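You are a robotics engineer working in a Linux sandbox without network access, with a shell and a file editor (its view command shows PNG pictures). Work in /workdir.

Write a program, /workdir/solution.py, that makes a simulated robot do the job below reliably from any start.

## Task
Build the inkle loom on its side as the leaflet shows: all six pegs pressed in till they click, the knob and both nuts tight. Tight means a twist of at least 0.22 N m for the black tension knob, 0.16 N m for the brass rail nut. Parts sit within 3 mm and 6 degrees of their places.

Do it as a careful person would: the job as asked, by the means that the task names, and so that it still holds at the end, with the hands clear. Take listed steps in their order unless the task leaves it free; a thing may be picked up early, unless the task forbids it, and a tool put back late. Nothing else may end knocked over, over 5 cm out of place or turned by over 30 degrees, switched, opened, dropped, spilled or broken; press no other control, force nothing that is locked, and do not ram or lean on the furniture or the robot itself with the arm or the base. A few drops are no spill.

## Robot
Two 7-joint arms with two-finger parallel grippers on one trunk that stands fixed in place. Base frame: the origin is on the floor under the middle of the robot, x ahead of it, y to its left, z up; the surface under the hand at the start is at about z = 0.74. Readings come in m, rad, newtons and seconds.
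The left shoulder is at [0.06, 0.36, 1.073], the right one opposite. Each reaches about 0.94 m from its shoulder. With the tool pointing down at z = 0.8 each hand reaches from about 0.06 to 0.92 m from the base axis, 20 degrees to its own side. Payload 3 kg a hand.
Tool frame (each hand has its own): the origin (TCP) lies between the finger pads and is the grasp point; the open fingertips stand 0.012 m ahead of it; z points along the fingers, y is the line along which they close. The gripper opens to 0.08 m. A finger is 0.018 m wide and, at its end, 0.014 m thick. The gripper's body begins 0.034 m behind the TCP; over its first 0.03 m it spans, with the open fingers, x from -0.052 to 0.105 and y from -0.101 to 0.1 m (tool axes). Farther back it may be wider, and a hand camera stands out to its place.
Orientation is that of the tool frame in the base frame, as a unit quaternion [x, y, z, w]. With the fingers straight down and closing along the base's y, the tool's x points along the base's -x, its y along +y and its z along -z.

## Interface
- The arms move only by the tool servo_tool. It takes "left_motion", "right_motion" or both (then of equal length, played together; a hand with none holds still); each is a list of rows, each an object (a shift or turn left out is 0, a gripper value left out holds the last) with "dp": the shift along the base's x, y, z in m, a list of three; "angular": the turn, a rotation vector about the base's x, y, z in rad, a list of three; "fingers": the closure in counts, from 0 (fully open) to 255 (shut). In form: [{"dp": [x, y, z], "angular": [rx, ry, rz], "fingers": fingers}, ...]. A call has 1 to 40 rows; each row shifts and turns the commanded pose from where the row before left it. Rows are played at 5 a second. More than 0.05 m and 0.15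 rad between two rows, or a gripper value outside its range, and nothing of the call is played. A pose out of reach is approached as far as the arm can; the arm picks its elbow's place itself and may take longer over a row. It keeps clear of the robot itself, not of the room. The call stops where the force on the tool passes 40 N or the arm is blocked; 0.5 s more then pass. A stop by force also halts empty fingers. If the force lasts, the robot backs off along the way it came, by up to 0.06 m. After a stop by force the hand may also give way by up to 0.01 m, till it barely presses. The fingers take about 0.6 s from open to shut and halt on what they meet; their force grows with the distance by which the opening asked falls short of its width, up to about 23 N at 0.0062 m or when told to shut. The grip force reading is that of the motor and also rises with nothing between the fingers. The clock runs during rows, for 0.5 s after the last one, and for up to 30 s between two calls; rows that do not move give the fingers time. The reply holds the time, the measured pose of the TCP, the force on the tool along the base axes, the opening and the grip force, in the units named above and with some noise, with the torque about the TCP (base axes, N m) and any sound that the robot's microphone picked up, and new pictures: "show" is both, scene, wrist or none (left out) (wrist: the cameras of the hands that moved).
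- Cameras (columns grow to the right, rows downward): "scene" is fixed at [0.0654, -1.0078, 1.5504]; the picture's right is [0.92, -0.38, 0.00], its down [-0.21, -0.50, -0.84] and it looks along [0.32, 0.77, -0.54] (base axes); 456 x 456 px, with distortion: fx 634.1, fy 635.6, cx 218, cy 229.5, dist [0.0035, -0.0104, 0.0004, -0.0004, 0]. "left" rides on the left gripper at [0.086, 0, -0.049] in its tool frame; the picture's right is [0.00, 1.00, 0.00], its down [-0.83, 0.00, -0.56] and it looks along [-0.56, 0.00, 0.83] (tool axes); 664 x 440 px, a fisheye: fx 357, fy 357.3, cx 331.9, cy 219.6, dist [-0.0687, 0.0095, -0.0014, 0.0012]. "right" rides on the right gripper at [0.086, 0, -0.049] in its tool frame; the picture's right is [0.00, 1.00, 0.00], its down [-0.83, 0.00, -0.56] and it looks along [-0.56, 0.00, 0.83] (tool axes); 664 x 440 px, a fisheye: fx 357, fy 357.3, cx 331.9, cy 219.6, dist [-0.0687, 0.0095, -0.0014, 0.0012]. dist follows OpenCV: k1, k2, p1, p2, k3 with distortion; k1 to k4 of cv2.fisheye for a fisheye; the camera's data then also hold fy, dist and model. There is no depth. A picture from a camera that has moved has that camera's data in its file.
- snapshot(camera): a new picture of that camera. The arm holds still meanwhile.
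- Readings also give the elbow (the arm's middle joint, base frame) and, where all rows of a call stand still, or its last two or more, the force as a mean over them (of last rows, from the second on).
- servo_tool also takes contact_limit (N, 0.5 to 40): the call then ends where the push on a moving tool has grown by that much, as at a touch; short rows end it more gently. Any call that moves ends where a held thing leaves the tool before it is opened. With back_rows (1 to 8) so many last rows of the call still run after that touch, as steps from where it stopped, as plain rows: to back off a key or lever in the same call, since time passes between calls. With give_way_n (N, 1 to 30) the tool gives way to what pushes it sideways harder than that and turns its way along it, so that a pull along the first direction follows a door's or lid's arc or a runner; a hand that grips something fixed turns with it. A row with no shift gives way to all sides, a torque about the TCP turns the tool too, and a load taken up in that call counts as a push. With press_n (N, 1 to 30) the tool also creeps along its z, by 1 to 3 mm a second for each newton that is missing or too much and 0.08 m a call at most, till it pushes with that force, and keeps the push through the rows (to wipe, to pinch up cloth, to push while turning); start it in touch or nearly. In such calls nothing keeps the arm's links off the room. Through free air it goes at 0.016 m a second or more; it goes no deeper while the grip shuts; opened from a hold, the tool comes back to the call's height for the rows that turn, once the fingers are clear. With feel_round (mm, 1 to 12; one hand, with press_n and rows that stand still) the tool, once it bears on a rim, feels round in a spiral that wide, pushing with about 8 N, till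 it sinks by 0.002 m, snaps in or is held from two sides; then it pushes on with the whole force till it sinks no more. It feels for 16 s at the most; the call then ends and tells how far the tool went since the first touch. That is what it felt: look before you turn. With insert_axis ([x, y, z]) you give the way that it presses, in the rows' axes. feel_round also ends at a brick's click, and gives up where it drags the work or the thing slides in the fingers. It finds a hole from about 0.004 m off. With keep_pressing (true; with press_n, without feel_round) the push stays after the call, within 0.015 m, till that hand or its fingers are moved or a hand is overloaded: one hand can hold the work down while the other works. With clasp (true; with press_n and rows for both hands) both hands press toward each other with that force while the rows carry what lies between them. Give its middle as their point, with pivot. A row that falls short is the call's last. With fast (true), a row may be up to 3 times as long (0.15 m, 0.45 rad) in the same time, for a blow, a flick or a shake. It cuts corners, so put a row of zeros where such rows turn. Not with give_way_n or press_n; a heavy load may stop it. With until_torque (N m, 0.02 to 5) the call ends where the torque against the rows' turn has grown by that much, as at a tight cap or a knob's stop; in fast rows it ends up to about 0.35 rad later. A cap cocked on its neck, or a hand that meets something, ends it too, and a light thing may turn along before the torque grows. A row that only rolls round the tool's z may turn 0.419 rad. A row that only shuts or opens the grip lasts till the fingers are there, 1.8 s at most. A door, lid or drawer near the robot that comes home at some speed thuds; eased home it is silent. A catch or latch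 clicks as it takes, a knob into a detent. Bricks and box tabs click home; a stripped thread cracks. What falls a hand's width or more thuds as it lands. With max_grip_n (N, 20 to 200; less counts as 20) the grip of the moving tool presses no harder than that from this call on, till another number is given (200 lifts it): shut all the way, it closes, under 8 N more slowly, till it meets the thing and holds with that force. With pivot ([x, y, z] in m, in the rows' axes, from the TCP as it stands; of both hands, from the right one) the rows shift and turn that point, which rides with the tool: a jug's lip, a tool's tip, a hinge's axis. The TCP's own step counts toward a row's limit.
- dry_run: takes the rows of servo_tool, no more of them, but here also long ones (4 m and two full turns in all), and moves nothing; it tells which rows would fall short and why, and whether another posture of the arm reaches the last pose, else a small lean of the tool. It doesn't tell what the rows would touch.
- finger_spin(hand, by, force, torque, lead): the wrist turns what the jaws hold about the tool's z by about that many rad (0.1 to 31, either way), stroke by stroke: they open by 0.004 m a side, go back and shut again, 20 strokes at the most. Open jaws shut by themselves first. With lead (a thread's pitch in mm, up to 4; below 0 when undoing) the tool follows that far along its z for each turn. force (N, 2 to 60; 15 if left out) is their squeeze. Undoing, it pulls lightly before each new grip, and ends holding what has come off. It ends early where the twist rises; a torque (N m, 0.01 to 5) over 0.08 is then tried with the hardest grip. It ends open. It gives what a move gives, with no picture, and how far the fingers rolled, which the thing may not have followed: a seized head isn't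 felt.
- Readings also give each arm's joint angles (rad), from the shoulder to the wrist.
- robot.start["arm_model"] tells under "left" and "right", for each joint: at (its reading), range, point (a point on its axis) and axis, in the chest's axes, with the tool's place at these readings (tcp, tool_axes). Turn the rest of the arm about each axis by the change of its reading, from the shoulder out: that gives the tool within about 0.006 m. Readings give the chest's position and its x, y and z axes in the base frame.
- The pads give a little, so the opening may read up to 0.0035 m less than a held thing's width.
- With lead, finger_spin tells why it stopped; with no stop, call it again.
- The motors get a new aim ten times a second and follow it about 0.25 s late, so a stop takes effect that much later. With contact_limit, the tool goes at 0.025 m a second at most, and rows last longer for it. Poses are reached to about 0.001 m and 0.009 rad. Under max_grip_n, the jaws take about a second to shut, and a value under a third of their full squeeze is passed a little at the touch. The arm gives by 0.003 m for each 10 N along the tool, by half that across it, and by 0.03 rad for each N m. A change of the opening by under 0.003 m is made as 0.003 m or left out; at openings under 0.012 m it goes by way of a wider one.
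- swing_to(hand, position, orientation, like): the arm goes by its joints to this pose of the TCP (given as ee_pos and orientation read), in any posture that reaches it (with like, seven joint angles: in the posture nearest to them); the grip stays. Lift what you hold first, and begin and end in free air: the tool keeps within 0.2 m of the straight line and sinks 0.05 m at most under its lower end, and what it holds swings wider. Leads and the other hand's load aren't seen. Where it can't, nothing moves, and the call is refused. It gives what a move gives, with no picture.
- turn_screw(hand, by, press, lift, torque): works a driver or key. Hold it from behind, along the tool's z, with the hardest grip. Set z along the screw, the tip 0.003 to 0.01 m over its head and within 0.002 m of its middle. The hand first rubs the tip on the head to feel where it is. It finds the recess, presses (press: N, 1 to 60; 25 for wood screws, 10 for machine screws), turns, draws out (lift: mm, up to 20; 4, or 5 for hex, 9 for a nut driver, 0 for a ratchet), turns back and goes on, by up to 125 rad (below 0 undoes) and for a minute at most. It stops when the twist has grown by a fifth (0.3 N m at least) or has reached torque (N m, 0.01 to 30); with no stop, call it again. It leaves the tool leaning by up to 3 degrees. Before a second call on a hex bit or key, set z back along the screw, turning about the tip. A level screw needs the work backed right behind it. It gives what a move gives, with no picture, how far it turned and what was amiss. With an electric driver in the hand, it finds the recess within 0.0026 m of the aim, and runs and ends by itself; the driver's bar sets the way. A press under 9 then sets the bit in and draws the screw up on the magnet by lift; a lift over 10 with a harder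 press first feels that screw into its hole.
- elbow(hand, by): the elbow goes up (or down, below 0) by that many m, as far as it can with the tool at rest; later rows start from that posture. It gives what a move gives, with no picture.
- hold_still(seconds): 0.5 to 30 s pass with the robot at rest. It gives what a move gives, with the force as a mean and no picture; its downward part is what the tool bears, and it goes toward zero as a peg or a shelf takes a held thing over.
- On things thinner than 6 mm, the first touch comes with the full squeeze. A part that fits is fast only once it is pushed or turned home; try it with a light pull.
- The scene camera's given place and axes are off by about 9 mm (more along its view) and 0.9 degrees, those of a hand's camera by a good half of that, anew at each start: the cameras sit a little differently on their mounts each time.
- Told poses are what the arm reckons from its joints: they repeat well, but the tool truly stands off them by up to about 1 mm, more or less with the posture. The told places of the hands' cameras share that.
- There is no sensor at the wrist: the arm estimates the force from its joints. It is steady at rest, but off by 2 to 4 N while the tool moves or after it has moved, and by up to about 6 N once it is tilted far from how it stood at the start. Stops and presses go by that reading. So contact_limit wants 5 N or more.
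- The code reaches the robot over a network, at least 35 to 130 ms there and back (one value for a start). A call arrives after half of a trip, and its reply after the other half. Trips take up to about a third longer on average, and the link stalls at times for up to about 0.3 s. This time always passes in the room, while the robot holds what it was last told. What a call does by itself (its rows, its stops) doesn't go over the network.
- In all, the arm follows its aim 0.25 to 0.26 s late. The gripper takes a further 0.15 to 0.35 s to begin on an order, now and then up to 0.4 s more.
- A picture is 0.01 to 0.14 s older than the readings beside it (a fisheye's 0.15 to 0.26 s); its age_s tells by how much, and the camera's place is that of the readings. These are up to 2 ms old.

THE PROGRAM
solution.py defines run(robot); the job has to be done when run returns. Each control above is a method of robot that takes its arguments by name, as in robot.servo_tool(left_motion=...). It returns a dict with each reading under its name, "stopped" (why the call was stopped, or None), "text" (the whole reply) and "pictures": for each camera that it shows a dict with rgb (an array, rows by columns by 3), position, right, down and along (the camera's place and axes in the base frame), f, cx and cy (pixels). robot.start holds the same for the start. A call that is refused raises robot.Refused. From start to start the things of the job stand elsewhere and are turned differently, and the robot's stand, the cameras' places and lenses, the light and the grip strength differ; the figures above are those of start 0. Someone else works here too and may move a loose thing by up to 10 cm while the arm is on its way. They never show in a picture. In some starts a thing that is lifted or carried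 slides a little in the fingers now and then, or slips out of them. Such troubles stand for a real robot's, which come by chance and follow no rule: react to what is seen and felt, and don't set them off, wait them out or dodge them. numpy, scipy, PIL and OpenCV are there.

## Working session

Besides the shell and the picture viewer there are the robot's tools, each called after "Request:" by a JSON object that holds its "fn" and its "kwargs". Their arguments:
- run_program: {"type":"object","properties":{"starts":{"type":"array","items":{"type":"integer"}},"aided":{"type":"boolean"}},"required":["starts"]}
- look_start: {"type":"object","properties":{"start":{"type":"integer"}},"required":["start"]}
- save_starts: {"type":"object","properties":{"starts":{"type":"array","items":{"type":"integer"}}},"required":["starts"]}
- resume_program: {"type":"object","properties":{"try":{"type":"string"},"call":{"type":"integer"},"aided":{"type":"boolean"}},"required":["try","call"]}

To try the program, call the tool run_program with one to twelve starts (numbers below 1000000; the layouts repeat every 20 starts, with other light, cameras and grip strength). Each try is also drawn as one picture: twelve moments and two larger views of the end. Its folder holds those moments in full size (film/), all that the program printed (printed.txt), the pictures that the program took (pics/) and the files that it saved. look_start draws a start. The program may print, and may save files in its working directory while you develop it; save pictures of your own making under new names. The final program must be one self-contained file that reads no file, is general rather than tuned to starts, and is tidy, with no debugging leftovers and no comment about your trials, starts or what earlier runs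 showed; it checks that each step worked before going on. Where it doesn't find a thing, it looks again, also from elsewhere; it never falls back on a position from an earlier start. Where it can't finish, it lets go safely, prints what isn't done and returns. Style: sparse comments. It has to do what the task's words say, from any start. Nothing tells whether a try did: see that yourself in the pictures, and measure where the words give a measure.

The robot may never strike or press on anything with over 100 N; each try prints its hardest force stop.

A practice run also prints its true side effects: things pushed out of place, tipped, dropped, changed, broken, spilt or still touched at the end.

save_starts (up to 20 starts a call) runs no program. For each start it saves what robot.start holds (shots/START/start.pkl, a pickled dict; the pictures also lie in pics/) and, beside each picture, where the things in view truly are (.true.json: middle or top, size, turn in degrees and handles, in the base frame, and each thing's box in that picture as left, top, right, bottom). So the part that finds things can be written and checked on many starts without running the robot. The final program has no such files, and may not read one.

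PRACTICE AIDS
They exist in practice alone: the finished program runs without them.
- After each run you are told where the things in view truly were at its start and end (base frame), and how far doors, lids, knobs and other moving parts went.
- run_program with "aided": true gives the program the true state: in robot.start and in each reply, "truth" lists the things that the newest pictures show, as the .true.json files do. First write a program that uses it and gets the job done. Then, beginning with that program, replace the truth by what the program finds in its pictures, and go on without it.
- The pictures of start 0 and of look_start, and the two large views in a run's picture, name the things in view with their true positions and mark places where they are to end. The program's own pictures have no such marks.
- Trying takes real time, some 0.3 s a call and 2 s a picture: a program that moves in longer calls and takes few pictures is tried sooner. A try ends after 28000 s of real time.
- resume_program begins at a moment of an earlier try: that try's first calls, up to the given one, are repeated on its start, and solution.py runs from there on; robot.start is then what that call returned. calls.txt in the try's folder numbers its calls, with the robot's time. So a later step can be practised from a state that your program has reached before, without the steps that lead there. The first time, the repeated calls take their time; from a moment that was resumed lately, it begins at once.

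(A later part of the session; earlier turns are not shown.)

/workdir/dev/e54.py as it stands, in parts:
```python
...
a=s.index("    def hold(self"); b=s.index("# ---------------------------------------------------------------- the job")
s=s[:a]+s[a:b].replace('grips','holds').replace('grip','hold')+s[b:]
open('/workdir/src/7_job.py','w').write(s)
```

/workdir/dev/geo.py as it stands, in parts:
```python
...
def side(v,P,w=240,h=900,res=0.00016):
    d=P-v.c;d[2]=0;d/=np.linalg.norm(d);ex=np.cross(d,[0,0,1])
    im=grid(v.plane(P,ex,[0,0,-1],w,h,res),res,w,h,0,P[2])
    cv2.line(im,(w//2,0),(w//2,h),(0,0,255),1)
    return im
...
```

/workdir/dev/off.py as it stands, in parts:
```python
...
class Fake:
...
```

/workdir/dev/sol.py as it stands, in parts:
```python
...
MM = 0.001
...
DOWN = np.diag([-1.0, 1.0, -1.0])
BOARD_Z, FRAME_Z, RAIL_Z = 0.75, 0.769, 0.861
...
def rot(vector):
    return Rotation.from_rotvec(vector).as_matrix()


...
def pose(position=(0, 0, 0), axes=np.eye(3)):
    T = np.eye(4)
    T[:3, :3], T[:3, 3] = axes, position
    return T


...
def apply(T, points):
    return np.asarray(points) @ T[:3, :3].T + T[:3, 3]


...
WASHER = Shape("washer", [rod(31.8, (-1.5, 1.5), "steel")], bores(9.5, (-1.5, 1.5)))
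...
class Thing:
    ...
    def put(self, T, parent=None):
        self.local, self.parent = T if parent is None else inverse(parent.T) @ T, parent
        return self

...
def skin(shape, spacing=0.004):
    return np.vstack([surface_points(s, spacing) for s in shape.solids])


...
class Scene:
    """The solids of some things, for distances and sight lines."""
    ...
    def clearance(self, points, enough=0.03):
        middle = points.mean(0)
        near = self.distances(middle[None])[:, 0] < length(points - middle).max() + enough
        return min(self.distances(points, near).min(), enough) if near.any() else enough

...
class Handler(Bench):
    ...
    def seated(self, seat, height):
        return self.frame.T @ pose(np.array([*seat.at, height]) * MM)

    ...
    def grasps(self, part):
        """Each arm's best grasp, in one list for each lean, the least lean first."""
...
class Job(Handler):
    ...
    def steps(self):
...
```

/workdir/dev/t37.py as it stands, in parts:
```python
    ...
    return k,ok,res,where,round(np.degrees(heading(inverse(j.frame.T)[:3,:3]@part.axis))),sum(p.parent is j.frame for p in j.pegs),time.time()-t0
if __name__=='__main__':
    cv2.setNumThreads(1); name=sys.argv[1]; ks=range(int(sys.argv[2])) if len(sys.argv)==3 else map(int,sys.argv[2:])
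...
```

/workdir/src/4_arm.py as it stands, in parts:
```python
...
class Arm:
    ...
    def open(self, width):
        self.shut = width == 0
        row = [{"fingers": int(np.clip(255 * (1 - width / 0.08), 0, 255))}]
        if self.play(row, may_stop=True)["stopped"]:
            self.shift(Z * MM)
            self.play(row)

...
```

Request:
{"fn": "run_program", "kwargs": {"starts": [2012,2013,2014,2015,2016,2017,2018,2019,2024,2031,2022,2023]}}

```text
start 2012: the program ran to its end; ended at 1464 s after 920 calls; force stops 0; side effects: none; picture: runs/047_start2012/film.png
truly, at the start (base frame, m): loom frame middle [0.555, -0.054, 0.812], turned 95.0 degrees; steel loom washer middle [0.425, -0.273, 0.758], turned -90.0 degrees; dark tension sleeve middle [0.63, -0.354, 0.785], turned -111.0 degrees; dark side rail middle [0.308, 0.172, 0.752], turned -89.0 degrees; warp peg middle [0.435, 0.302, 0.801], turned -90.0 degrees; warp peg middle [0.435, 0.247, 0.801], turned -90.0 degrees; warp peg middle [0.495, 0.302, 0.801], turned -90.0 degrees; warp peg middle [0.495, 0.247, 0.801], turned -90.0 degrees; warp peg middle [0.555, 0.302, 0.801], turned -90.0 degrees; warp peg middle [0.555, 0.247, 0.801], turned -90.0 degrees; black tension knob middle [0.495, -0.273, 0.758], turned -90.0 degrees; brass rail nut middle [0.567, -0.323, 0.758], turned 81.0 degrees; brass rail nut middle [0.42, -0.319, 0.758], turned -96.0 degrees; warp peg holder middle [0.495, 0.275, 0.759], turned -90.0 degrees; loom leaflet middle [0.837, -0.027, 0.873], turned -92.0 degrees; green project board middle [0.485, -0.023, 0.748], turned -90.0 degrees
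truly, at the end (base frame, m): loom frame middle [0.554, -0.06, 0.812], turned 91.0 degrees; steel loom washer middle [0.515, -0.186, 0.77], turned -109.0 degrees; dark tension sleeve middle [0.514, -0.185, 0.807], turned -115.0 degrees; dark side rail middle [0.625, -0.059, 0.855], turned -89.0 degrees; warp peg middle [0.541, 0.07, 0.803], turned -94.0 degrees; warp peg middle [0.544, -0.095, 0.802], turned -93.0 degrees; warp peg middle [0.478, 0.069, 0.803], turned -94.0 degrees; warp peg middle [0.481, -0.096, 0.803], turned -93.0 degrees; swift arm middle [0.58, 0.692, 0.748], turned -90.0 degrees; swift knob middle [0.69, 0.617, 0.757], turned -90.0 degrees; brass collar middle [0.69, 0.687, 0.746], turned -90.0 degrees; white glide washer middle [0.69, 0.767, 0.755], turned -90.0 degrees
The loom is built.

start 2013: the program ran to its end; ended at 1759 s after 1130 calls; force stops 0; side effects: none; picture: runs/047_start2013/film.png
truly, at the start (base frame, m): loom frame middle [0.571, -0.023, 0.812], turned -90.0 degrees; steel loom washer middle [0.475, -0.273, 0.758], turned -90.0 degrees; dark tension sleeve middle [0.661, -0.294, 0.785], turned 80.0 degrees; dark side rail middle [0.405, -0.023, 0.763], turned -90.0 degrees; warp peg middle [0.485, 0.302, 0.801], turned -90.0 degrees; warp peg middle [0.485, 0.247, 0.801], turned -90.0 degrees; warp peg middle [0.545, 0.302, 0.801], turned -90.0 degrees; warp peg middle [0.545, 0.247, 0.801], turned -90.0 degrees; warp peg middle [0.605, 0.302, 0.801], turned -90.0 degrees; warp peg middle [0.605, 0.247, 0.801], turned -90.0 degrees; black tension knob middle [0.519, -0.406, 0.753], turned 28.0 degrees; brass rail nut middle [0.643, -0.417, 0.752], turned -174.0 degrees; brass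 rail nut middle [0.531, -0.345, 0.758], turned -132.0 degrees; green project board middle [0.535, -0.023, 0.748], turned -90.0 degrees; warp peg holder middle [0.545, 0.275, 0.759], turned -90.0 degrees; loom leaflet middle [0.873, 0.058, 0.873], turned -85.0 degrees
truly, at the end (base frame, m): loom frame middle [0.561, -0.019, 0.812], turned -95.0 degrees; steel loom washer middle [0.615, 0.102, 0.77], turned -80.0 degrees; dark tension sleeve middle [0.614, 0.102, 0.807], turned 75.0 degrees; dark side rail middle [0.49, -0.012, 0.855], turned -95.0 degrees; warp peg middle [0.638, 0.009, 0.803], turned -95.0 degrees; warp peg middle [0.622, -0.155, 0.803], turned -80.0 degrees; warp peg middle [0.575, 0.015, 0.803], turned -95.0 degrees; warp peg middle [0.56, -0.149, 0.803], turned -95.0 degrees; black tension knob middle [0.614, 0.101, 0.85], turned 122.0 degrees; brass rail nut middle [0.475, -0.172, 0.869], turned -82.0 degrees; brass rail nut middle [0.505, 0.147, 0.869], turned -156.0 degrees; swift arm middle [0.63, 0.692, 0.748], turned -90.0 degrees
Trying again, as the knob slipped out of the fingers.
Trying again, as the rail slipped out of the fingers.
The loom is built.

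start 2014: the program ran to its end; ended at 1913 s after 1174 calls; force stops 0; side effects: none; picture: runs/047_start2014/film.png
truly, at the start (base frame, m): loom frame middle [0.623, -0.024, 0.812], turned -89.0 degrees; steel loom washer middle [0.533, -0.276, 0.758], turned -89.0 degrees; dark tension sleeve middle [0.718, -0.315, 0.785], turned 39.0 degrees; dark side rail middle [0.419, -0.264, 0.752], turned -89.0 degrees; warp peg middle [0.53, 0.299, 0.801], turned -89.0 degrees; warp peg middle [0.531, 0.244, 0.801], turned -89.0 degrees; warp peg middle [0.59, 0.3, 0.801], turned -89.0 degrees; warp peg middle [0.591, 0.245, 0.801], turned -89.0 degrees; warp peg middle [0.65, 0.301, 0.801], turned -89.0 degrees; warp peg middle [0.651, 0.246, 0.801], turned -89.0 degrees; black tension knob middle [0.649, -0.294, 0.758], turned 103.0 degrees; brass rail nut middle [0.578, -0.37, 0.758], turned -145.0 degrees; brass rail nut middle [0.695, -0.417, 0.752], turned -175.0 degrees; warp peg holder middle [0.591, 0.273, 0.759], turned -89.0 degrees; green project board middle [0.587, -0.025, 0.748], turned -89.0 degrees
truly, at the end (base frame, m): loom frame middle [0.617, -0.027, 0.812], turned -92.0 degrees; steel loom washer middle [0.663, 0.096, 0.77], turned -91.0 degrees; dark tension sleeve middle [0.662, 0.096, 0.807], turned 37.0 degrees; dark side rail middle [0.546, -0.026, 0.855], turned -92.0 degrees; warp peg middle [0.692, 0.005, 0.803], turned -92.0 degrees; warp peg middle [0.686, -0.16, 0.803], turned -92.0 degrees; warp peg middle [0.629, 0.007, 0.802], turned -91.0 degrees; warp peg middle [0.623, -0.158, 0.803], turned -93.0 degrees; warp peg middle [0.547, 0.01, 0.803], turned -92.0 degrees; warp peg middle [0.543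, -0.09, 0.803], turned -107.0 degrees; black tension knob middle [0.663, 0.096, 0.85], turned 76.0 degrees; brass rail nut middle [0.551, 0.135, 0.869], turned -158.0 degrees; brass rail nut middle [0.54, -0.185, 0.869], turned -24.0 degrees; swift arm middle [0.68, 0.692, 0.748], turned -90.0 degrees
Trying again, as the nut is not where it was.
Trying again, as the nut slipped out of the fingers.
The loom is built.

start 2015: the program ran to its end; ended at 1502 s after 903 calls; force stops 0; side effects: none; picture: runs/047_start2015/film.png
truly, at the start (base frame, m): loom frame middle [0.475, 0.066, 0.812], turned -89.0 degrees; steel loom washer middle [0.385, -0.186, 0.758], turned -89.0 degrees; dark tension sleeve middle [0.352, 0.055, 0.785], turned 93.0 degrees; dark side rail middle [0.288, 0.103, 0.763], turned -92.0 degrees; warp peg middle [0.381, 0.389, 0.801], turned -89.0 degrees; warp peg middle [0.383, 0.334, 0.801], turned -89.0 degrees; warp peg middle [0.441, 0.39, 0.801], turned -89.0 degrees; warp peg middle [0.443, 0.335, 0.801], turned -89.0 degrees; warp peg middle [0.501, 0.392, 0.801], turned -89.0 degrees; warp peg middle [0.503, 0.337, 0.801], turned -89.0 degrees; black tension knob middle [0.483, -0.244, 0.758], turned 156.0 degrees; brass rail nut middle [0.48, -0.298, 0.758], turned -76.0 degrees; brass rail nut middle [0.54, -0.285, 0.758], turned 102.0 degrees; green project board middle [0.439, 0.065, 0.748], turned -89.0 degrees; warp peg holder middle [0.442, 0.363, 0.759], turned -89.0 degrees; loom leaflet middle [0.741, -0.029, 0.873], turned -92.0 degrees
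truly, at the end (base frame, m): loom frame middle [0.456, 0.067, 0.812], turned -93.0 degrees; steel loom washer middle [0.506, 0.189, 0.77], turned -93.0 degrees; dark tension sleeve middle [0.505, 0.189, 0.807], turned 89.0 degrees; dark side rail middle [0.385, 0.072, 0.855], turned -93.0 degrees; warp peg middle [0.532, 0.098, 0.803], turned -93.0 degrees; warp peg middle [0.522, -0.067, 0.803], turned -138.0 degrees; warp peg middle [0.469, 0.102, 0.803], turned -93.0 degrees; warp peg middle [0.459, -0.063, 0.804], turned -93.0 degrees; warp peg middle [0.387, 0.107, 0.803], turned -108.0 degrees; warp peg middle [0.381, 0.007, 0.803], turned -93.0 degrees; black tension knob middle [0.505, 0.19, 0.85], turned 124.0 degrees; brass rail nut middle [0.376, -0.088, 0.869], turned -105.0 degrees; brass rail nut middle [0.395, 0.231, 0.869], turned 73.0 degrees; swift arm middle [0.53, 0.792, 0.748], turned -90.0 degrees; warp peg holder middle [0.442, 0.363, 0.759], turned -89.0 degrees
The loom is built.

start 2016: the program ran to its end; ended at 1528 s after 921 calls; force stops 0; side effects: none; picture: runs/047_start2016/film.png
truly, at the start (base frame, m): loom frame middle [0.656, -0.002, 0.812], turned 81.0 degrees; steel loom washer middle [0.525, -0.273, 0.758], turned -90.0 degrees; dark tension sleeve middle [0.585, -0.338, 0.785], turned 107.0 degrees; dark side rail middle [0.468, 0.26, 0.758], turned 94.0 degrees; warp peg middle [0.535, 0.302, 0.801], turned -90.0 degrees; warp peg middle [0.535, 0.247, 0.801], turned -90.0 degrees; warp peg middle [0.595, 0.302, 0.801], turned -90.0 degrees; warp peg middle [0.595, 0.247, 0.801], turned -90.0 degrees; warp peg middle [0.655, 0.302, 0.801], turned -90.0 degrees; warp peg middle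 [0.655, 0.247, 0.801], turned -90.0 degrees; black tension knob middle [0.516, -0.372, 0.758], turned -70.0 degrees; brass rail nut middle [0.638, -0.365, 0.758], turned -56.0 degrees; brass rail nut middle [0.663, -0.416, 0.748], turned -116.0 degrees; warp peg holder middle [0.595, 0.275, 0.759], turned -90.0 degrees; green project board middle [0.585, -0.023, 0.748], turned -90.0 degrees
truly, at the end (base frame, m): loom frame middle [0.654, -0.009, 0.812], turned 77.0 degrees; steel loom washer middle [0.586, -0.123, 0.77], turned -94.0 degrees; dark tension sleeve middle [0.586, -0.123, 0.807], turned 104.0 degrees; dark side rail middle [0.724, -0.024, 0.855], turned 78.0 degrees; warp peg middle [0.636, -0.041, 0.803], turned -93.0 degrees; warp peg middle [0.716, -0.059, 0.803], turned -93.0 degrees; warp peg middle [0.575, -0.027, 0.803], turned -93.0 degrees; warp peg middle [0.738, 0.039, 0.803], turned -94.0 degrees; warp peg middle [0.61, 0.134, 0.803], turned -94.0 degrees; warp peg middle [0.672, 0.12, 0.803], turned -93.0 degrees; brass rail nut middle [0.758, 0.131, 0.869], turned 140.0 degrees; swift arm middle [0.68, 0.692, 0.748], turned -90.0 degrees
The loom is built.

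start 2017: the program ran to its end; ended at 1579 s after 928 calls; force stops 0; side effects: none; picture: runs/047_start2017/film.png
truly, at the start (base frame, m): loom frame middle [0.517, -0.041, 0.812], turned -92.0 degrees; steel loom washer middle [0.412, -0.287, 0.758], turned -92.0 degrees; dark tension sleeve middle [0.498, -0.254, 0.785], turned 103.0 degrees; dark side rail middle [0.351, -0.035, 0.763], turned -92.0 degrees; warp peg middle [0.441, 0.287, 0.801], turned -92.0 degrees; warp peg middle [0.44, 0.232, 0.801], turned -92.0 degrees; warp peg middle [0.501, 0.285, 0.801], turned -92.0 degrees; warp peg middle [0.5, 0.23, 0.801], turned -92.0 degrees; warp peg middle [0.561, 0.283, 0.801], turned -92.0 degrees; warp peg middle [0.56, 0.228, 0.801], turned -92.0 degrees; black tension knob middle [0.42, -0.374, 0.758], turned -180.0 degrees; brass rail nut middle [0.606, -0.264, 0.758], turned 146.0 degrees; brass rail nut middle [0.572, -0.386, 0.758], turned 148.0 degrees; warp peg holder middle [0.501, 0.258, 0.759], turned -92.0 degrees; green project board middle [0.481, -0.039, 0.748], turned -92.0 degrees; loom leaflet middle [0.827, 0.058, 0.873], turned -99.0 degrees
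truly, at the end (base frame, m): loom frame middle [0.502, -0.041, 0.812], turned -95.0 degrees; steel loom washer middle [0.555, 0.08, 0.77], turned -96.0 degrees; dark tension sleeve middle [0.555, 0.079, 0.807], turned 99.0 degrees; dark side rail middle [0.431, -0.034, 0.855], turned -95.0 degrees; warp peg middle [0.578, -0.013, 0.803], turned -95.0 degrees; warp peg middle [0.563, -0.177, 0.803], turned -95.0 degrees; warp peg middle [0.516, -0.007, 0.803], turned -95.0 degrees; warp peg middle [0.501, -0.171, 0.803], turned -96.0 degrees; black tension knob middle [0.555, 0.08, 0.85], turned 150.0 degrees; brass rail nut middle [0.416, -0.194, 0.869], turned 114.0 degrees; brass rail nut middle [0.445, 0.125, 0.869], turned 117.0 degrees
The loom is built.

start 2018: the program ran to its end; ended at 1608 s after 951 calls; force stops 0; side effects: none; picture: runs/047_start2018/film.png
truly, at the start (base frame, m): loom frame middle [0.518, -0.08, 0.812], turned -92.0 degrees; steel loom washer middle [0.412, -0.326, 0.758], turned -92.0 degrees; dark tension sleeve middle [0.59, -0.312, 0.785], turned -54.0 degrees; dark side rail middle [0.352, -0.073, 0.763], turned -92.0 degrees; warp peg middle [0.444, 0.248, 0.801], turned -92.0 degrees; warp peg middle [0.442, 0.193, 0.801], turned -92.0 degrees; warp peg middle [0.504, 0.246, 0.801], turned -92.0 degrees; warp peg middle [0.502, 0.191, 0.801], turned -92.0 degrees; warp peg middle [0.564, 0.244, 0.801], turned -92.0 degrees; warp peg middle [0.562, 0.189, 0.801], turned -92.0 degrees; black tension knob middle [0.567, -0.464, 0.753], turned -77.0 degrees; brass rail nut middle [0.5, -0.335, 0.758], turned -16.0 degrees; brass rail nut middle [0.479, -0.426, 0.758], turned -163.0 degrees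; warp peg holder middle [0.503, 0.219, 0.759], turned -92.0 degrees; loom leaflet middle [0.786, 0.019, 0.873], turned -91.0 degrees; green project board middle [0.482, -0.078, 0.748], turned -92.0 degrees
truly, at the end (base frame, m): loom frame middle [0.508, -0.085, 0.812], turned -95.0 degrees; steel loom washer middle [0.561, 0.035, 0.77], turned -96.0 degrees; dark tension sleeve middle [0.561, 0.034, 0.807], turned -57.0 degrees; dark side rail middle [0.437, -0.078, 0.855], turned -96.0 degrees; warp peg middle [0.585, -0.057, 0.803], turned -95.0 degrees; warp peg middle [0.569, -0.222, 0.803], turned -80.0 degrees; warp peg middle [0.522, -0.052, 0.803], turned -95.0 degrees; warp peg middle [0.506, -0.216, 0.803], turned -95.0 degrees; warp peg middle [0.44, -0.044, 0.803], turned -96.0 degrees; warp peg middle [0.431, -0.143, 0.803], turned -110.0 degrees; black tension knob middle [0.561, 0.035, 0.85], turned -16.0 degrees; brass rail nut middle [0.452, 0.081, 0.869], turned 169.0 degrees
The loom is built.

start 2019: the program ran to its end; ended at 897 s after 744 calls; force stops 0; side effects: none; picture: runs/047_start2019/film.png
truly, at the start (base frame, m): loom frame middle [0.521, -0.023, 0.812], turned -90.0 degrees; steel loom washer middle [0.425, -0.273, 0.758], turned -90.0 degrees; dark tension sleeve middle [0.487, -0.285, 0.785], turned -76.0 degrees; dark side rail middle [0.361, -0.047, 0.763], turned 81.0 degrees; warp peg middle [0.435, 0.302, 0.801], turned -90.0 degrees; warp peg middle [0.435, 0.247, 0.801], turned -90.0 degrees; warp peg middle [0.495, 0.302, 0.801], turned -90.0 degrees; warp peg middle [0.495, 0.247, 0.801], turned -90.0 degrees; warp peg middle [0.555, 0.302, 0.801], turned -90.0 degrees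; warp peg middle [0.555, 0.247, 0.801], turned -90.0 degrees; black tension knob middle [0.596, -0.417, 0.748], turned -179.0 degrees; brass rail nut middle [0.416, -0.426, 0.748], turned -146.0 degrees; brass rail nut middle [0.576, -0.356, 0.758], turned -154.0 degrees; warp peg holder middle [0.495, 0.274, 0.759], turned -90.0 degrees; loom leaflet middle [0.806, -0.146, 0.873], turned -82.0 degrees; green project board middle [0.485, -0.023, 0.748], turned -90.0 degrees
truly, at the end (base frame, m): loom frame middle [0.498, 0.017, 0.812], turned -94.0 degrees; steel loom washer middle [0.432, -0.288, 0.756], turned -105.0 degrees; dark tension sleeve middle [0.487, -0.285, 0.785], turned -76.0 degrees; dark side rail middle [0.361, -0.047, 0.763], turned 81.0 degrees; warp peg middle [0.574, 0.047, 0.803], turned -95.0 degrees; warp peg middle [0.562, -0.118, 0.803], turned -95.0 degrees; warp peg middle [0.512, 0.051, 0.803], turned -112.0 degrees; warp peg middle [0.499, -0.113, 0.803], turned -95.0 degrees; warp peg middle [0.43, 0.057, 0.803], turned -110.0 degrees; warp peg middle [0.422, -0.042, 0.803], turned -94.0 degrees; black tension knob middle [0.596, -0.417, 0.748], turned -179.0 degrees; brass rail nut middle [0.416, -0.426, 0.748], turned -146.0 degrees; brass rail nut middle [0.576, -0.356, 0.758], turned -154.0 degrees; swift arm middle [0.58, 0.692, 0.748], turned -90.0 degrees; swift knob middle [0.69, 0.617, 0.757], turned -90.0 degrees; brass collar middle [0.69, 0.687, 0.746], turned -90.0 degrees
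Trying again, as the washer slipped out of the fingers.
Trying again, as the fingers can't get at the washer.
Trying again, as the fingers can't get at the washer.
Trying again, as the fingers can't get at the washer.
Trying again, as the fingers can't get at the washer.
Trying again, as the fingers can't get at the washer.
Trying again, as the fingers can't get at the washer.
Trying again, as the fingers can't get at the washer.
Trying again, as the fingers can't get at the washer.
Giving up, as the fingers can't get at the washer. Not done: washer, sleeve, knob, rail, nut, nut.

start 2024: the program ran to its end; ended at 1746 s after 1062 calls; force stops 0; side effects: none; picture: runs/047_start2024/film.png
truly, at the start (base frame, m): loom frame middle [0.571, 0.127, 0.812], turned -90.0 degrees; steel loom washer middle [0.475, -0.123, 0.758], turned -90.0 degrees; dark tension sleeve middle [0.482, -0.287, 0.754], turned 179.0 degrees; dark side rail middle [0.385, -0.001, 0.762], turned 80.0 degrees; warp peg middle [0.485, 0.452, 0.801], turned -90.0 degrees; warp peg middle [0.485, 0.397, 0.801], turned -90.0 degrees; warp peg middle [0.545, 0.452, 0.801], turned -90.0 degrees; warp peg middle [0.545, 0.397, 0.801], turned -90.0 degrees; warp peg middle [0.605, 0.452, 0.801], turned -90.0 degrees; warp peg middle [0.605, 0.397, 0.801], turned -90.0 degrees; black tension knob middle [0.654, -0.212, 0.758], turned 119.0 degrees; brass rail nut middle [0.676, -0.147, 0.758], turned 100.0 degrees; brass rail nut middle [0.541, -0.157, 0.758], turned 88.0 degrees; warp peg holder middle [0.545, 0.425, 0.759], turned -90.0 degrees; green project board middle [0.535, 0.127, 0.748], turned -90.0 degrees
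truly, at the end (base frame, m): loom frame middle [0.561, 0.135, 0.812], turned -93.0 degrees; steel loom washer middle [0.61, 0.258, 0.77], turned -93.0 degrees; dark tension sleeve middle [0.609, 0.258, 0.807], turned -1.0 degrees; dark side rail middle [0.49, 0.139, 0.855], turned 87.0 degrees; warp peg middle [0.636, 0.166, 0.803], turned -93.0 degrees; warp peg middle [0.486, 0.074, 0.803], turned -92.0 degrees; warp peg middle [0.565, 0.005, 0.803], turned -93.0 degrees; warp peg middle [0.491, 0.174, 0.803], turned -100.0 degrees; warp peg middle [0.573, 0.169, 0.804], turned -93.0 degrees; black tension knob middle [0.609, 0.258, 0.85], turned 92.0 degrees; brass rail nut middle [0.498, 0.298, 0.869], turned 113.0 degrees; warp peg holder middle [0.545, 0.425, 0.759], turned -90.0 degrees; swift arm middle [0.63, 0.842, 0.748], turned -90.0 degrees
Trying again, as the left arm finds no way there.
The loom is built.

start 2031: the program ran to its end; ended at 1671 s after 1028 calls; force stops 0; side effects: none; picture: runs/047_start2031/film.png
truly, at the start (base frame, m): loom frame middle [0.492, -0.076, 0.812], turned -87.0 degrees; steel loom washer middle [0.425, -0.323, 0.758], turned -90.0 degrees; dark tension sleeve middle [0.626, -0.165, 0.785], turned -106.0 degrees; dark side rail middle [0.315, -0.023, 0.754], turned -90.0 degrees; warp peg middle [0.435, 0.252, 0.801], turned -90.0 degrees; warp peg middle [0.435, 0.197, 0.801], turned -90.0 degrees; warp peg middle [0.495, 0.252, 0.801], turned -90.0 degrees; warp peg middle [0.495, 0.197, 0.801], turned -90.0 degrees; warp peg middle [0.555, 0.252, 0.801], turned -90.0 degrees; warp peg middle [0.555, 0.197, 0.801], turned -90.0 degrees; black tension knob middle [0.468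, -0.458, 0.75], turned 4.0 degrees; brass rail nut middle [0.522, -0.346, 0.758], turned -164.0 degrees; brass rail nut middle [0.607, -0.415, 0.758], turned -155.0 degrees; warp peg holder middle [0.495, 0.225, 0.759], turned -90.0 degrees; green project board middle [0.485, -0.073, 0.748], turned -90.0 degrees; loom leaflet middle [0.797, -0.109, 0.873], turned -91.0 degrees
truly, at the end (base frame, m): loom frame middle [0.481, -0.084, 0.812], turned -93.0 degrees; steel loom washer middle [0.529, 0.038, 0.77], turned -80.0 degrees; dark tension sleeve middle [0.528, 0.039, 0.807], turned -114.0 degrees; dark side rail middle [0.41, -0.081, 0.855], turned -93.0 degrees; warp peg middle [0.556, -0.053, 0.803], turned -96.0 degrees; warp peg middle [0.548, -0.218, 0.803], turned -80.0 degrees; warp peg middle [0.493, -0.05, 0.804], turned -95.0 degrees; warp peg middle [0.485, -0.215, 0.803], turned -95.0 degrees; warp peg middle [0.412, -0.046, 0.803], turned -111.0 degrees; warp peg middle [0.407, -0.146, 0.803], turned -170.0 degrees; black tension knob middle [0.529, 0.039, 0.85], turned 124.0 degrees; brass rail nut middle [0.402, -0.241, 0.869], turned 175.0 degrees
Trying again, as the sleeve slipped out of the fingers.
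The loom is built.

start 2022: the program ran to its end; ended at 1684 s after 1003 calls; force stops 0; side effects: none; picture: runs/047_start2022/film.png
truly, at the start (base frame, m): loom frame middle [0.492, 0.011, 0.812], turned -78.0 degrees; steel loom washer middle [0.375, -0.223, 0.758], turned -90.0 degrees; dark tension sleeve middle [0.396, -0.336, 0.785], turned -175.0 degrees; dark side rail middle [0.272, 0.159, 0.76], turned 95.0 degrees; warp peg middle [0.385, 0.352, 0.801], turned -90.0 degrees; warp peg middle [0.385, 0.297, 0.801], turned -90.0 degrees; warp peg middle [0.445, 0.352, 0.801], turned -90.0 degrees; warp peg middle [0.445, 0.297, 0.801], turned -90.0 degrees; warp peg middle [0.505, 0.352, 0.801], turned -90.0 degrees; warp peg middle [0.505, 0.297, 0.801], turned -90.0 degrees; black tension knob middle [0.558, -0.295, 0.758], turned 124.0 degrees; brass rail nut middle [0.528, -0.37, 0.752], turned 3.0 degrees; brass rail nut middle [0.563, -0.224, 0.758], turned 22.0 degrees; warp peg holder middle [0.445, 0.325, 0.759], turned -90.0 degrees; loom leaflet middle [0.752, -0.083, 0.873], turned -91.0 degrees; green project board middle [0.435, 0.027, 0.748], turned -90.0 degrees
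truly, at the end (base frame, m): loom frame middle [0.488, 0.012, 0.812], turned -82.0 degrees; steel loom washer middle [0.511, 0.141, 0.77], turned -93.0 degrees; dark tension sleeve middle [0.512, 0.142, 0.807], turned -179.0 degrees; dark side rail middle [0.418, 0.001, 0.855], turned 98.0 degrees; warp peg middle [0.556, 0.057, 0.803], turned -94.0 degrees; warp peg middle [0.58, -0.106, 0.803], turned -93.0 degrees; warp peg middle [0.493, 0.048, 0.803], turned -94.0 degrees; warp peg middle [0.518, -0.115, 0.803], turned -93.0 degrees; warp peg middle [0.412, 0.036, 0.803], turned -108.0 degrees; warp peg middle [0.427, -0.063, 0.803], turned -18.0 degrees; black tension knob middle [0.511, 0.141, 0.85], turned 92.0 degrees; brass rail nut middle [0.441, -0.157, 0.869], turned -141.0 degrees; brass rail nut middle [0.394, 0.159, 0.869], turned -4.0 degrees; swift arm middle [0.53, 0.742, 0.748], turned -90.0 degrees; warp peg holder middle [0.445, 0.325, 0.759], turned -90.0 degrees
The loom is built.

start 2023: the program ran to its end; ended at 1806 s after 1045 calls; force stops 0; side effects: none; picture: runs/047_start2023/film.png
truly, at the start (base frame, m): loom frame middle [0.468, 0.074, 0.812], turned -88.0 degrees; steel loom washer middle [0.379, -0.178, 0.758], turned -88.0 degrees; dark tension sleeve middle [0.567, -0.288, 0.785], turned -22.0 degrees; dark side rail middle [0.286, 0.138, 0.762], turned -99.0 degrees; warp peg middle [0.373, 0.397, 0.801], turned -88.0 degrees; warp peg middle [0.374, 0.342, 0.801], turned -88.0 degrees; warp peg middle [0.433, 0.399, 0.801], turned -88.0 degrees; warp peg middle [0.434, 0.344, 0.801], turned -88.0 degrees; warp peg middle [0.493, 0.4, 0.801], turned -88.0 degrees; warp peg middle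 [0.494, 0.345, 0.801], turned -88.0 degrees; black tension knob middle [0.501, -0.197, 0.758], turned -3.0 degrees; brass rail nut middle [0.385, -0.335, 0.748], turned 14.0 degrees; brass rail nut middle [0.397, -0.225, 0.758], turned -45.0 degrees; warp peg holder middle [0.433, 0.371, 0.759], turned -88.0 degrees; green project board middle [0.432, 0.073, 0.748], turned -88.0 degrees; loom leaflet middle [0.765, 0.1, 0.873], turned -96.0 degrees
truly, at the end (base frame, m): loom frame middle [0.455, 0.084, 0.812], turned -93.0 degrees; steel loom washer middle [0.505, 0.206, 0.77], turned -94.0 degrees; dark tension sleeve middle [0.504, 0.206, 0.807], turned -28.0 degrees; dark side rail middle [0.385, 0.088, 0.855], turned -94.0 degrees; warp peg middle [0.531, 0.114, 0.803], turned -93.0 degrees; warp peg middle [0.521, -0.05, 0.802], turned -93.0 degrees; warp peg middle [0.468, 0.118, 0.803], turned -94.0 degrees; warp peg middle [0.458, -0.047, 0.802], turned -94.0 degrees; warp peg middle [0.386, 0.123, 0.803], turned -110.0 degrees; warp peg middle [0.38, 0.023, 0.802], turned -94.0 degrees; black tension knob middle [0.505, 0.206, 0.85], turned -34.0 degrees; brass rail nut middle [0.375, -0.072, 0.869], turned -84.0 degrees; brass rail nut middle [0.394, 0.248, 0.869], turned -72.0 degrees; swift arm middle [0.53, 0.792, 0.748], turned -90.0 degrees; warp peg holder middle [0.434, 0.371, 0.759], turned -88.0 degrees
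The loom is built.
```

```bash
cd /workdir; cp solution.py dev/final_047.py; cp -r src src_047; ls runs/047_start2019/pics/*.png | sed 's/.*\///' | sort -n | tail -75 | tr '\n' ' '; echo; sed -n '420,744p' runs/047_start2019/calls.txt | awk '$4=="snapshot"{printf "%s:%s ", $1,$2}'
```

```text
087_left.png 093_left.png 099_left.png 105_left.png 112_left.png 118_left.png 137_left.png 144_left.png 172_left.png 177_left.png 193_left.png 200_left.png 227_left.png 238_left.png 254_left.png 260_left.png 288_left.png 293_left.png 307_left.png 314_left.png 341_left.png 347_left.png 359_left.png 366_left.png 389_left.png 394_left.png 417_left.png 424_left.png 452_right.png 458_right.png 464_right.png 475_left.png 482_left.png 506_right.png 513_right.png 519_right.png 525_right.png 536_left.png 549_right.png 572_right.png 577_right.png 583_right.png 589_right.png 595_right.png 603_right.png 609_right.png 615_right.png 621_right.png 629_right.png 635_right.png 641_right.png 647_right.png 654_right.png 661_right.png 667_right.png 673_right.png 680_right.png 686_right.png 693_right.png 699_right.png 706_right.png 712_right.png 718_right.png 725_right.png 732_right.png 738_right.png 744_right.png 750_right.png 758_right.png 764_right.png 770_right.png 776_right.png 783_right.png 789_right.png 796_right.png 
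421:458.6 431:477.9 438:487.3 460:518.6 467:526.8 473:533.4 479:540.0 489:559.8 501:576.7 523:608.0 528:613.5 534:619.4 540:625.4 546:638.2 553:646.1 559:651.8 565:657.8 571:670.7 578:677.9 584:683.8 590:689.9 596:703.0 603:710.2 609:716.2 615:722.0 621:735.0 628:742.0 634:748.0 640:753.9 646:767.1 653:774.3 659:780.3 665:786.4 671:799.8 678:807.0 684:813.0 690:818.9 696:832.0 703:839.2 709:845.2 715:851.1 721:864.5 728:871.6 734:877.7 740:883.6 
```

```bash
cd /workdir; python - <<'EOF'
from PIL import Image,ImageDraw
fs=['458_right','482_left','506_right','513_right','519_right','525_right','583_right','589_right','595_right']
o=Image.new('RGB',(1560,1035))
for k,f in enumerate(fs):
    im=Image.open(f'runs/047_start2019/pics/{f}.png').convert('RGB')
    if k not in (1,2): im=im.crop((332-130,220-86,332+130,220+86))
    im=im.resize((520,345),Image.LANCZOS); ImageDraw.Draw(im).text((5,5),f,fill=(255,255,0)); o.paste(im,(k%3*520,k//3*345))
o.save('dev/a.png')
EOF
cat dev/off.py
```

```text
from rv import *
class Fake:
    class Refused(Exception): pass
    def __init__(s,start): s.start=pickle.load(open(f'/workdir/shots/{int(start)%20}/start.pkl','rb'))
def job_at(V,n,start):
    j=Job(Fake(start)); v=V[n]
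    j.board.put(v.things[0].T)
    old=[t for t in v.things if t.shape.name not in ('floor','rests','leaflet')]
    for t,s in zip(j.things[3:],old): t.put(s.T)
    for t in j.things[5:]:
        if t.position[2]>0.8 and Scene([Thing(LOOM,j.frame.T)]).distances(t.position[None]).min()<0: t.put(t.T,j.frame)
    return j
```

View /workdir/dev/a.png

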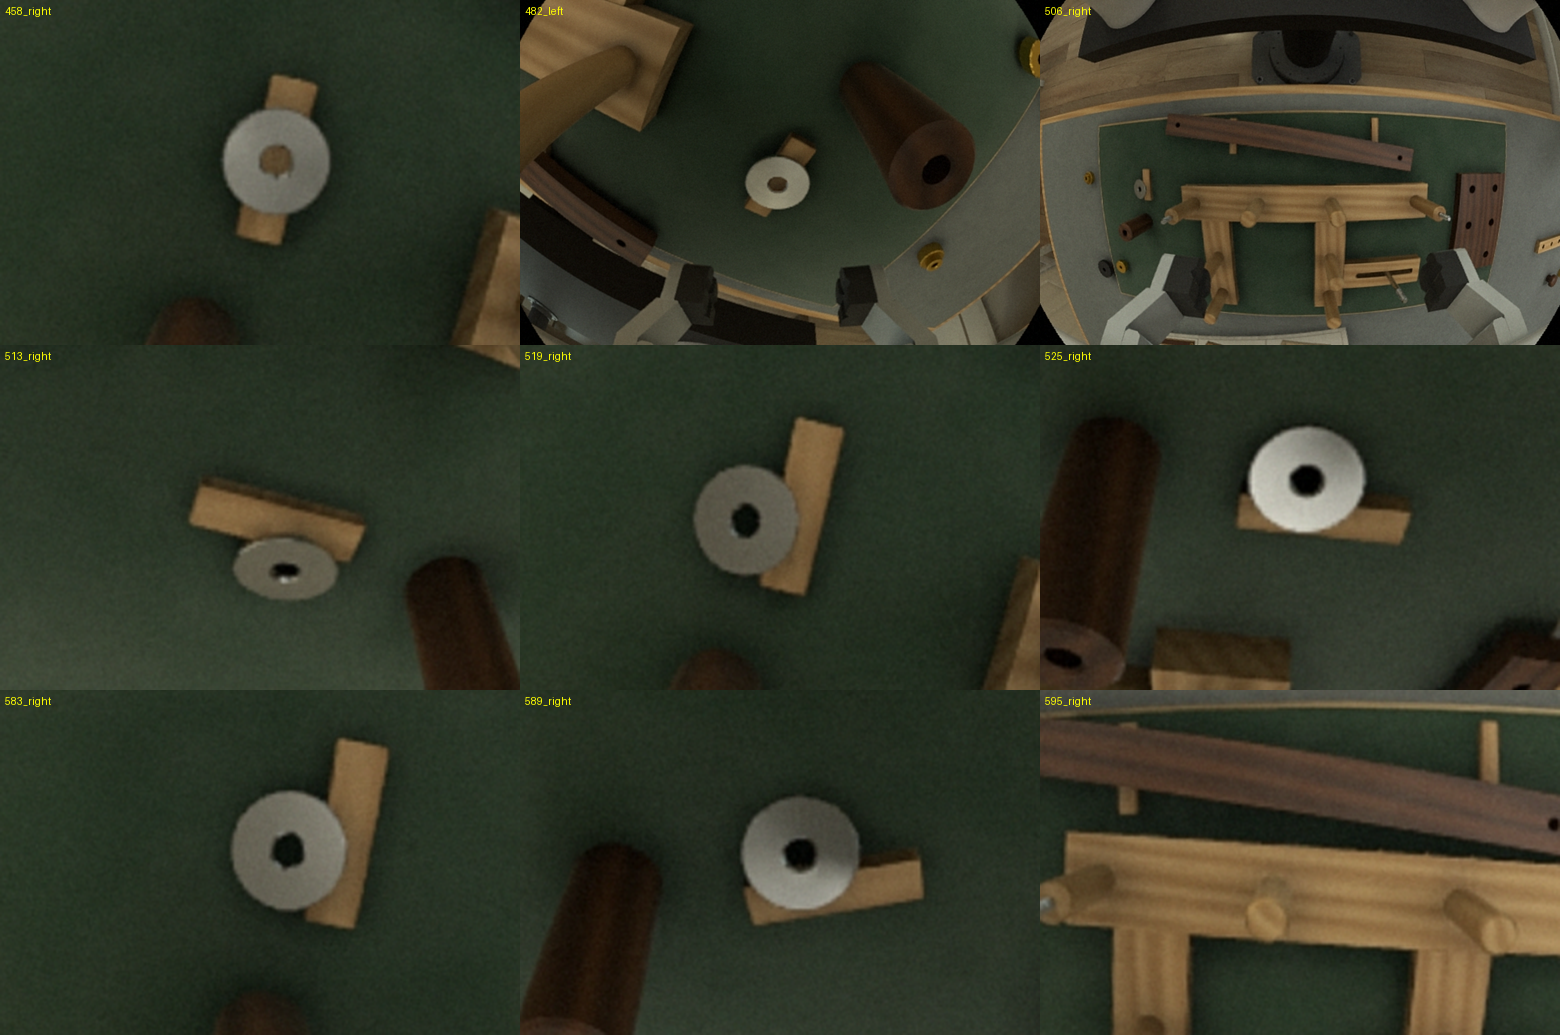

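```bash
cd /workdir/dev; cat > t41.py <<'EOF'
from off import *
np.set_printoptions(precision=3,suppress=True)
def scene():
    j=Job(Fake(19))
    j.board.put(pose([0.485,-0.023,BOARD_Z]))
    def frame_at(c,deg):
        R=rot(Z*np.radians(deg)); return pose(np.array([*c,FRAME_Z])-R@np.array([0,0.071,0]),R)
    j.frame.put(frame_at([0.521,-0.023],-90))
    j.holder.put(pose([0.495,0.274,0.768]))
    j.rail.put(pose([0.361,-0.047,0.763],rot(Z*np.radians(81))))
    j.sleeve.put(pose([0.487,-0.285,0.785])); j.knob.put(pose([0.596,-0.417,0.7455],DOWN))
    j.nuts[0].put(pose([0.416,-0.426,0.7455],DOWN)); j.nuts[1].put(pose([0.576,-0.356,0.7615]))
    for (step,p,seat) in j.steps()[:6]: p.put(j.seated(seat,seat.home),j.frame)
    return j
if __name__=='__main__':
  j=scene()
  for tilt,z,y in ((0.3,0.756,-0.288),(0.26,0.7555,-0.290),(0.4,0.7575,-0.284),(0.22,0.755,-0.295)):
    j.washer.put(pose([0.432,y,z],rot(X*tilt)))
    print('tilt',tilt,'clear',Scene([j.rests]).clearance(apply(j.washer.T,skin(WASHER))),j.washer.bottom)
    for far in (0,1):
        j.sleeve.put(pose([0.487+0.15*far,-0.285,0.785]))
        for m in (2,1.3,0.7):
            j.margin=m*MM
            G=list(chain(*j.grasps(j.washer)))
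            print(' sleeve far' if far else ' sleeve near',m,len(G),[(g.arm.side[0],round(float(g.lean),2),round(g.local[2,3]*1000,1)) for g in G[:6]])
EOF
time python t41.py
```

```text
tilt 0.3 clear -0.0002799031109507713 0.7498735460945198
 sleeve near 2 0 []
 sleeve near 1.3 0 []
 sleeve near 0.7 0 []
 sleeve far 2 1 [('r', 0.2, np.float64(11.4))]
 sleeve far 1.3 6 [('r', 0.0, np.float64(12.4)), ('r', 0.0, np.float64(12.4)), ('r', -0.05, np.float64(12.6)), ('r', -0.1, np.float64(12.0)), ('r', 0.1, np.float64(12.7)), ('r', 0.2, np.float64(11.4))]
 sleeve far 0.7 8 [('r', 0.0, np.float64(11.0)), ('r', 0.0, np.float64(11.0)), ('r', -0.05, np.float64(12.6)), ('r', -0.1, np.float64(12.0)), ('r', 0.1, np.float64(12.7)), ('r', 0.2, np.float64(10.1))]
tilt 0.26 clear -0.0004228101791802744 0.7499674641002931
 sleeve near 2 0 []
 sleeve near 1.3 0 []
 sleeve near 0.7 0 []
 sleeve far 2 3 [('r', -0.14, np.float64(12.0)), ('r', 0.24, np.float64(11.4)), ('r', 0.51, np.float64(12.6))]
 sleeve far 1.3 8 [('r', 0.0, np.float64(12.6)), ('r', 0.0, np.float64(12.6)), ('r', -0.01, np.float64(12.6)), ('r', 0.06, np.float64(12.7)), ('r', -0.14, np.float64(12.0)), ('r', 0.24, np.float64(10.1))]
 sleeve far 0.7 8 [('r', 0.0, np.float64(12.6)), ('r', 0.0, np.float64(12.6)), ('r', -0.01, np.float64(12.6)), ('r', 0.06, np.float64(12.7)), ('r', -0.14, np.float64(10.6)), ('r', 0.24, np.float64(10.1))]
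tilt 0.4 clear 0.0002902052121486784 0.7499336700207623
 sleeve near 2 0 []
 sleeve near 1.3 0 []
 sleeve near 0.7 0 []
 sleeve far 2 2 [('r', 0.1, np.float64(11.4)), ('r', 0.2, np.float64(12.7))]
 sleeve far 1.3 5 [('r', 0.0, np.float64(12.0)), ('r', 0.0, np.float64(12.0)), ('r', 0.1, np.float64(11.4)), ('r', 0.2, np.float64(12.7)), ('r', 0.4, np.float64(13.0))]
 sleeve far 0.7 6 [('r', 0.0, np.float64(12.0)), ('r', 0.0, np.float64(12.0)), ('r', 0.1, np.float64(11.4)), ('r', -0.15, np.float64(9.8)), ('r', 0.2, np.float64(12.7)), ('r', 0.4, np.float64(13.0))]
tilt 0.22 clear -0.00030755867892845153 0.7500702329832947
 sleeve near 2 0 []
 sleeve near 1.3 0 []
 sleeve near 0.7 0 []
 sleeve far 2 8 [('r', 0.0, np.float64(11.2)), ('r', 0.0, np.float64(11.2)), ('r', 0.02, np.float64(11.3)), ('r', 0.03, np.float64(12.6)), ('r', -0.18, np.float64(12.0)), ('r', 0.22, np.float64(10.0))]
 sleeve far 1.3 9 [('r', 0.0, np.float64(11.2)), ('r', 0.0, np.float64(11.2)), ('r', 0.02, np.float64(9.8)), ('r', 0.03, np.float64(11.1)), ('r', -0.18, np.float64(10.6)), ('r', 0.22, np.float64(8.5))]
 sleeve far 0.7 9 [('r', 0.0, np.float64(9.8)), ('r', 0.0, np.float64(9.8)), ('r', 0.02, np.float64(9.8)), ('r', 0.03, np.float64(9.7)), ('r', -0.18, np.float64(10.6)), ('r', 0.22, np.float64(8.5))]
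real	1m14.039s
user	1m12.119s
sys	0m2.052s
```

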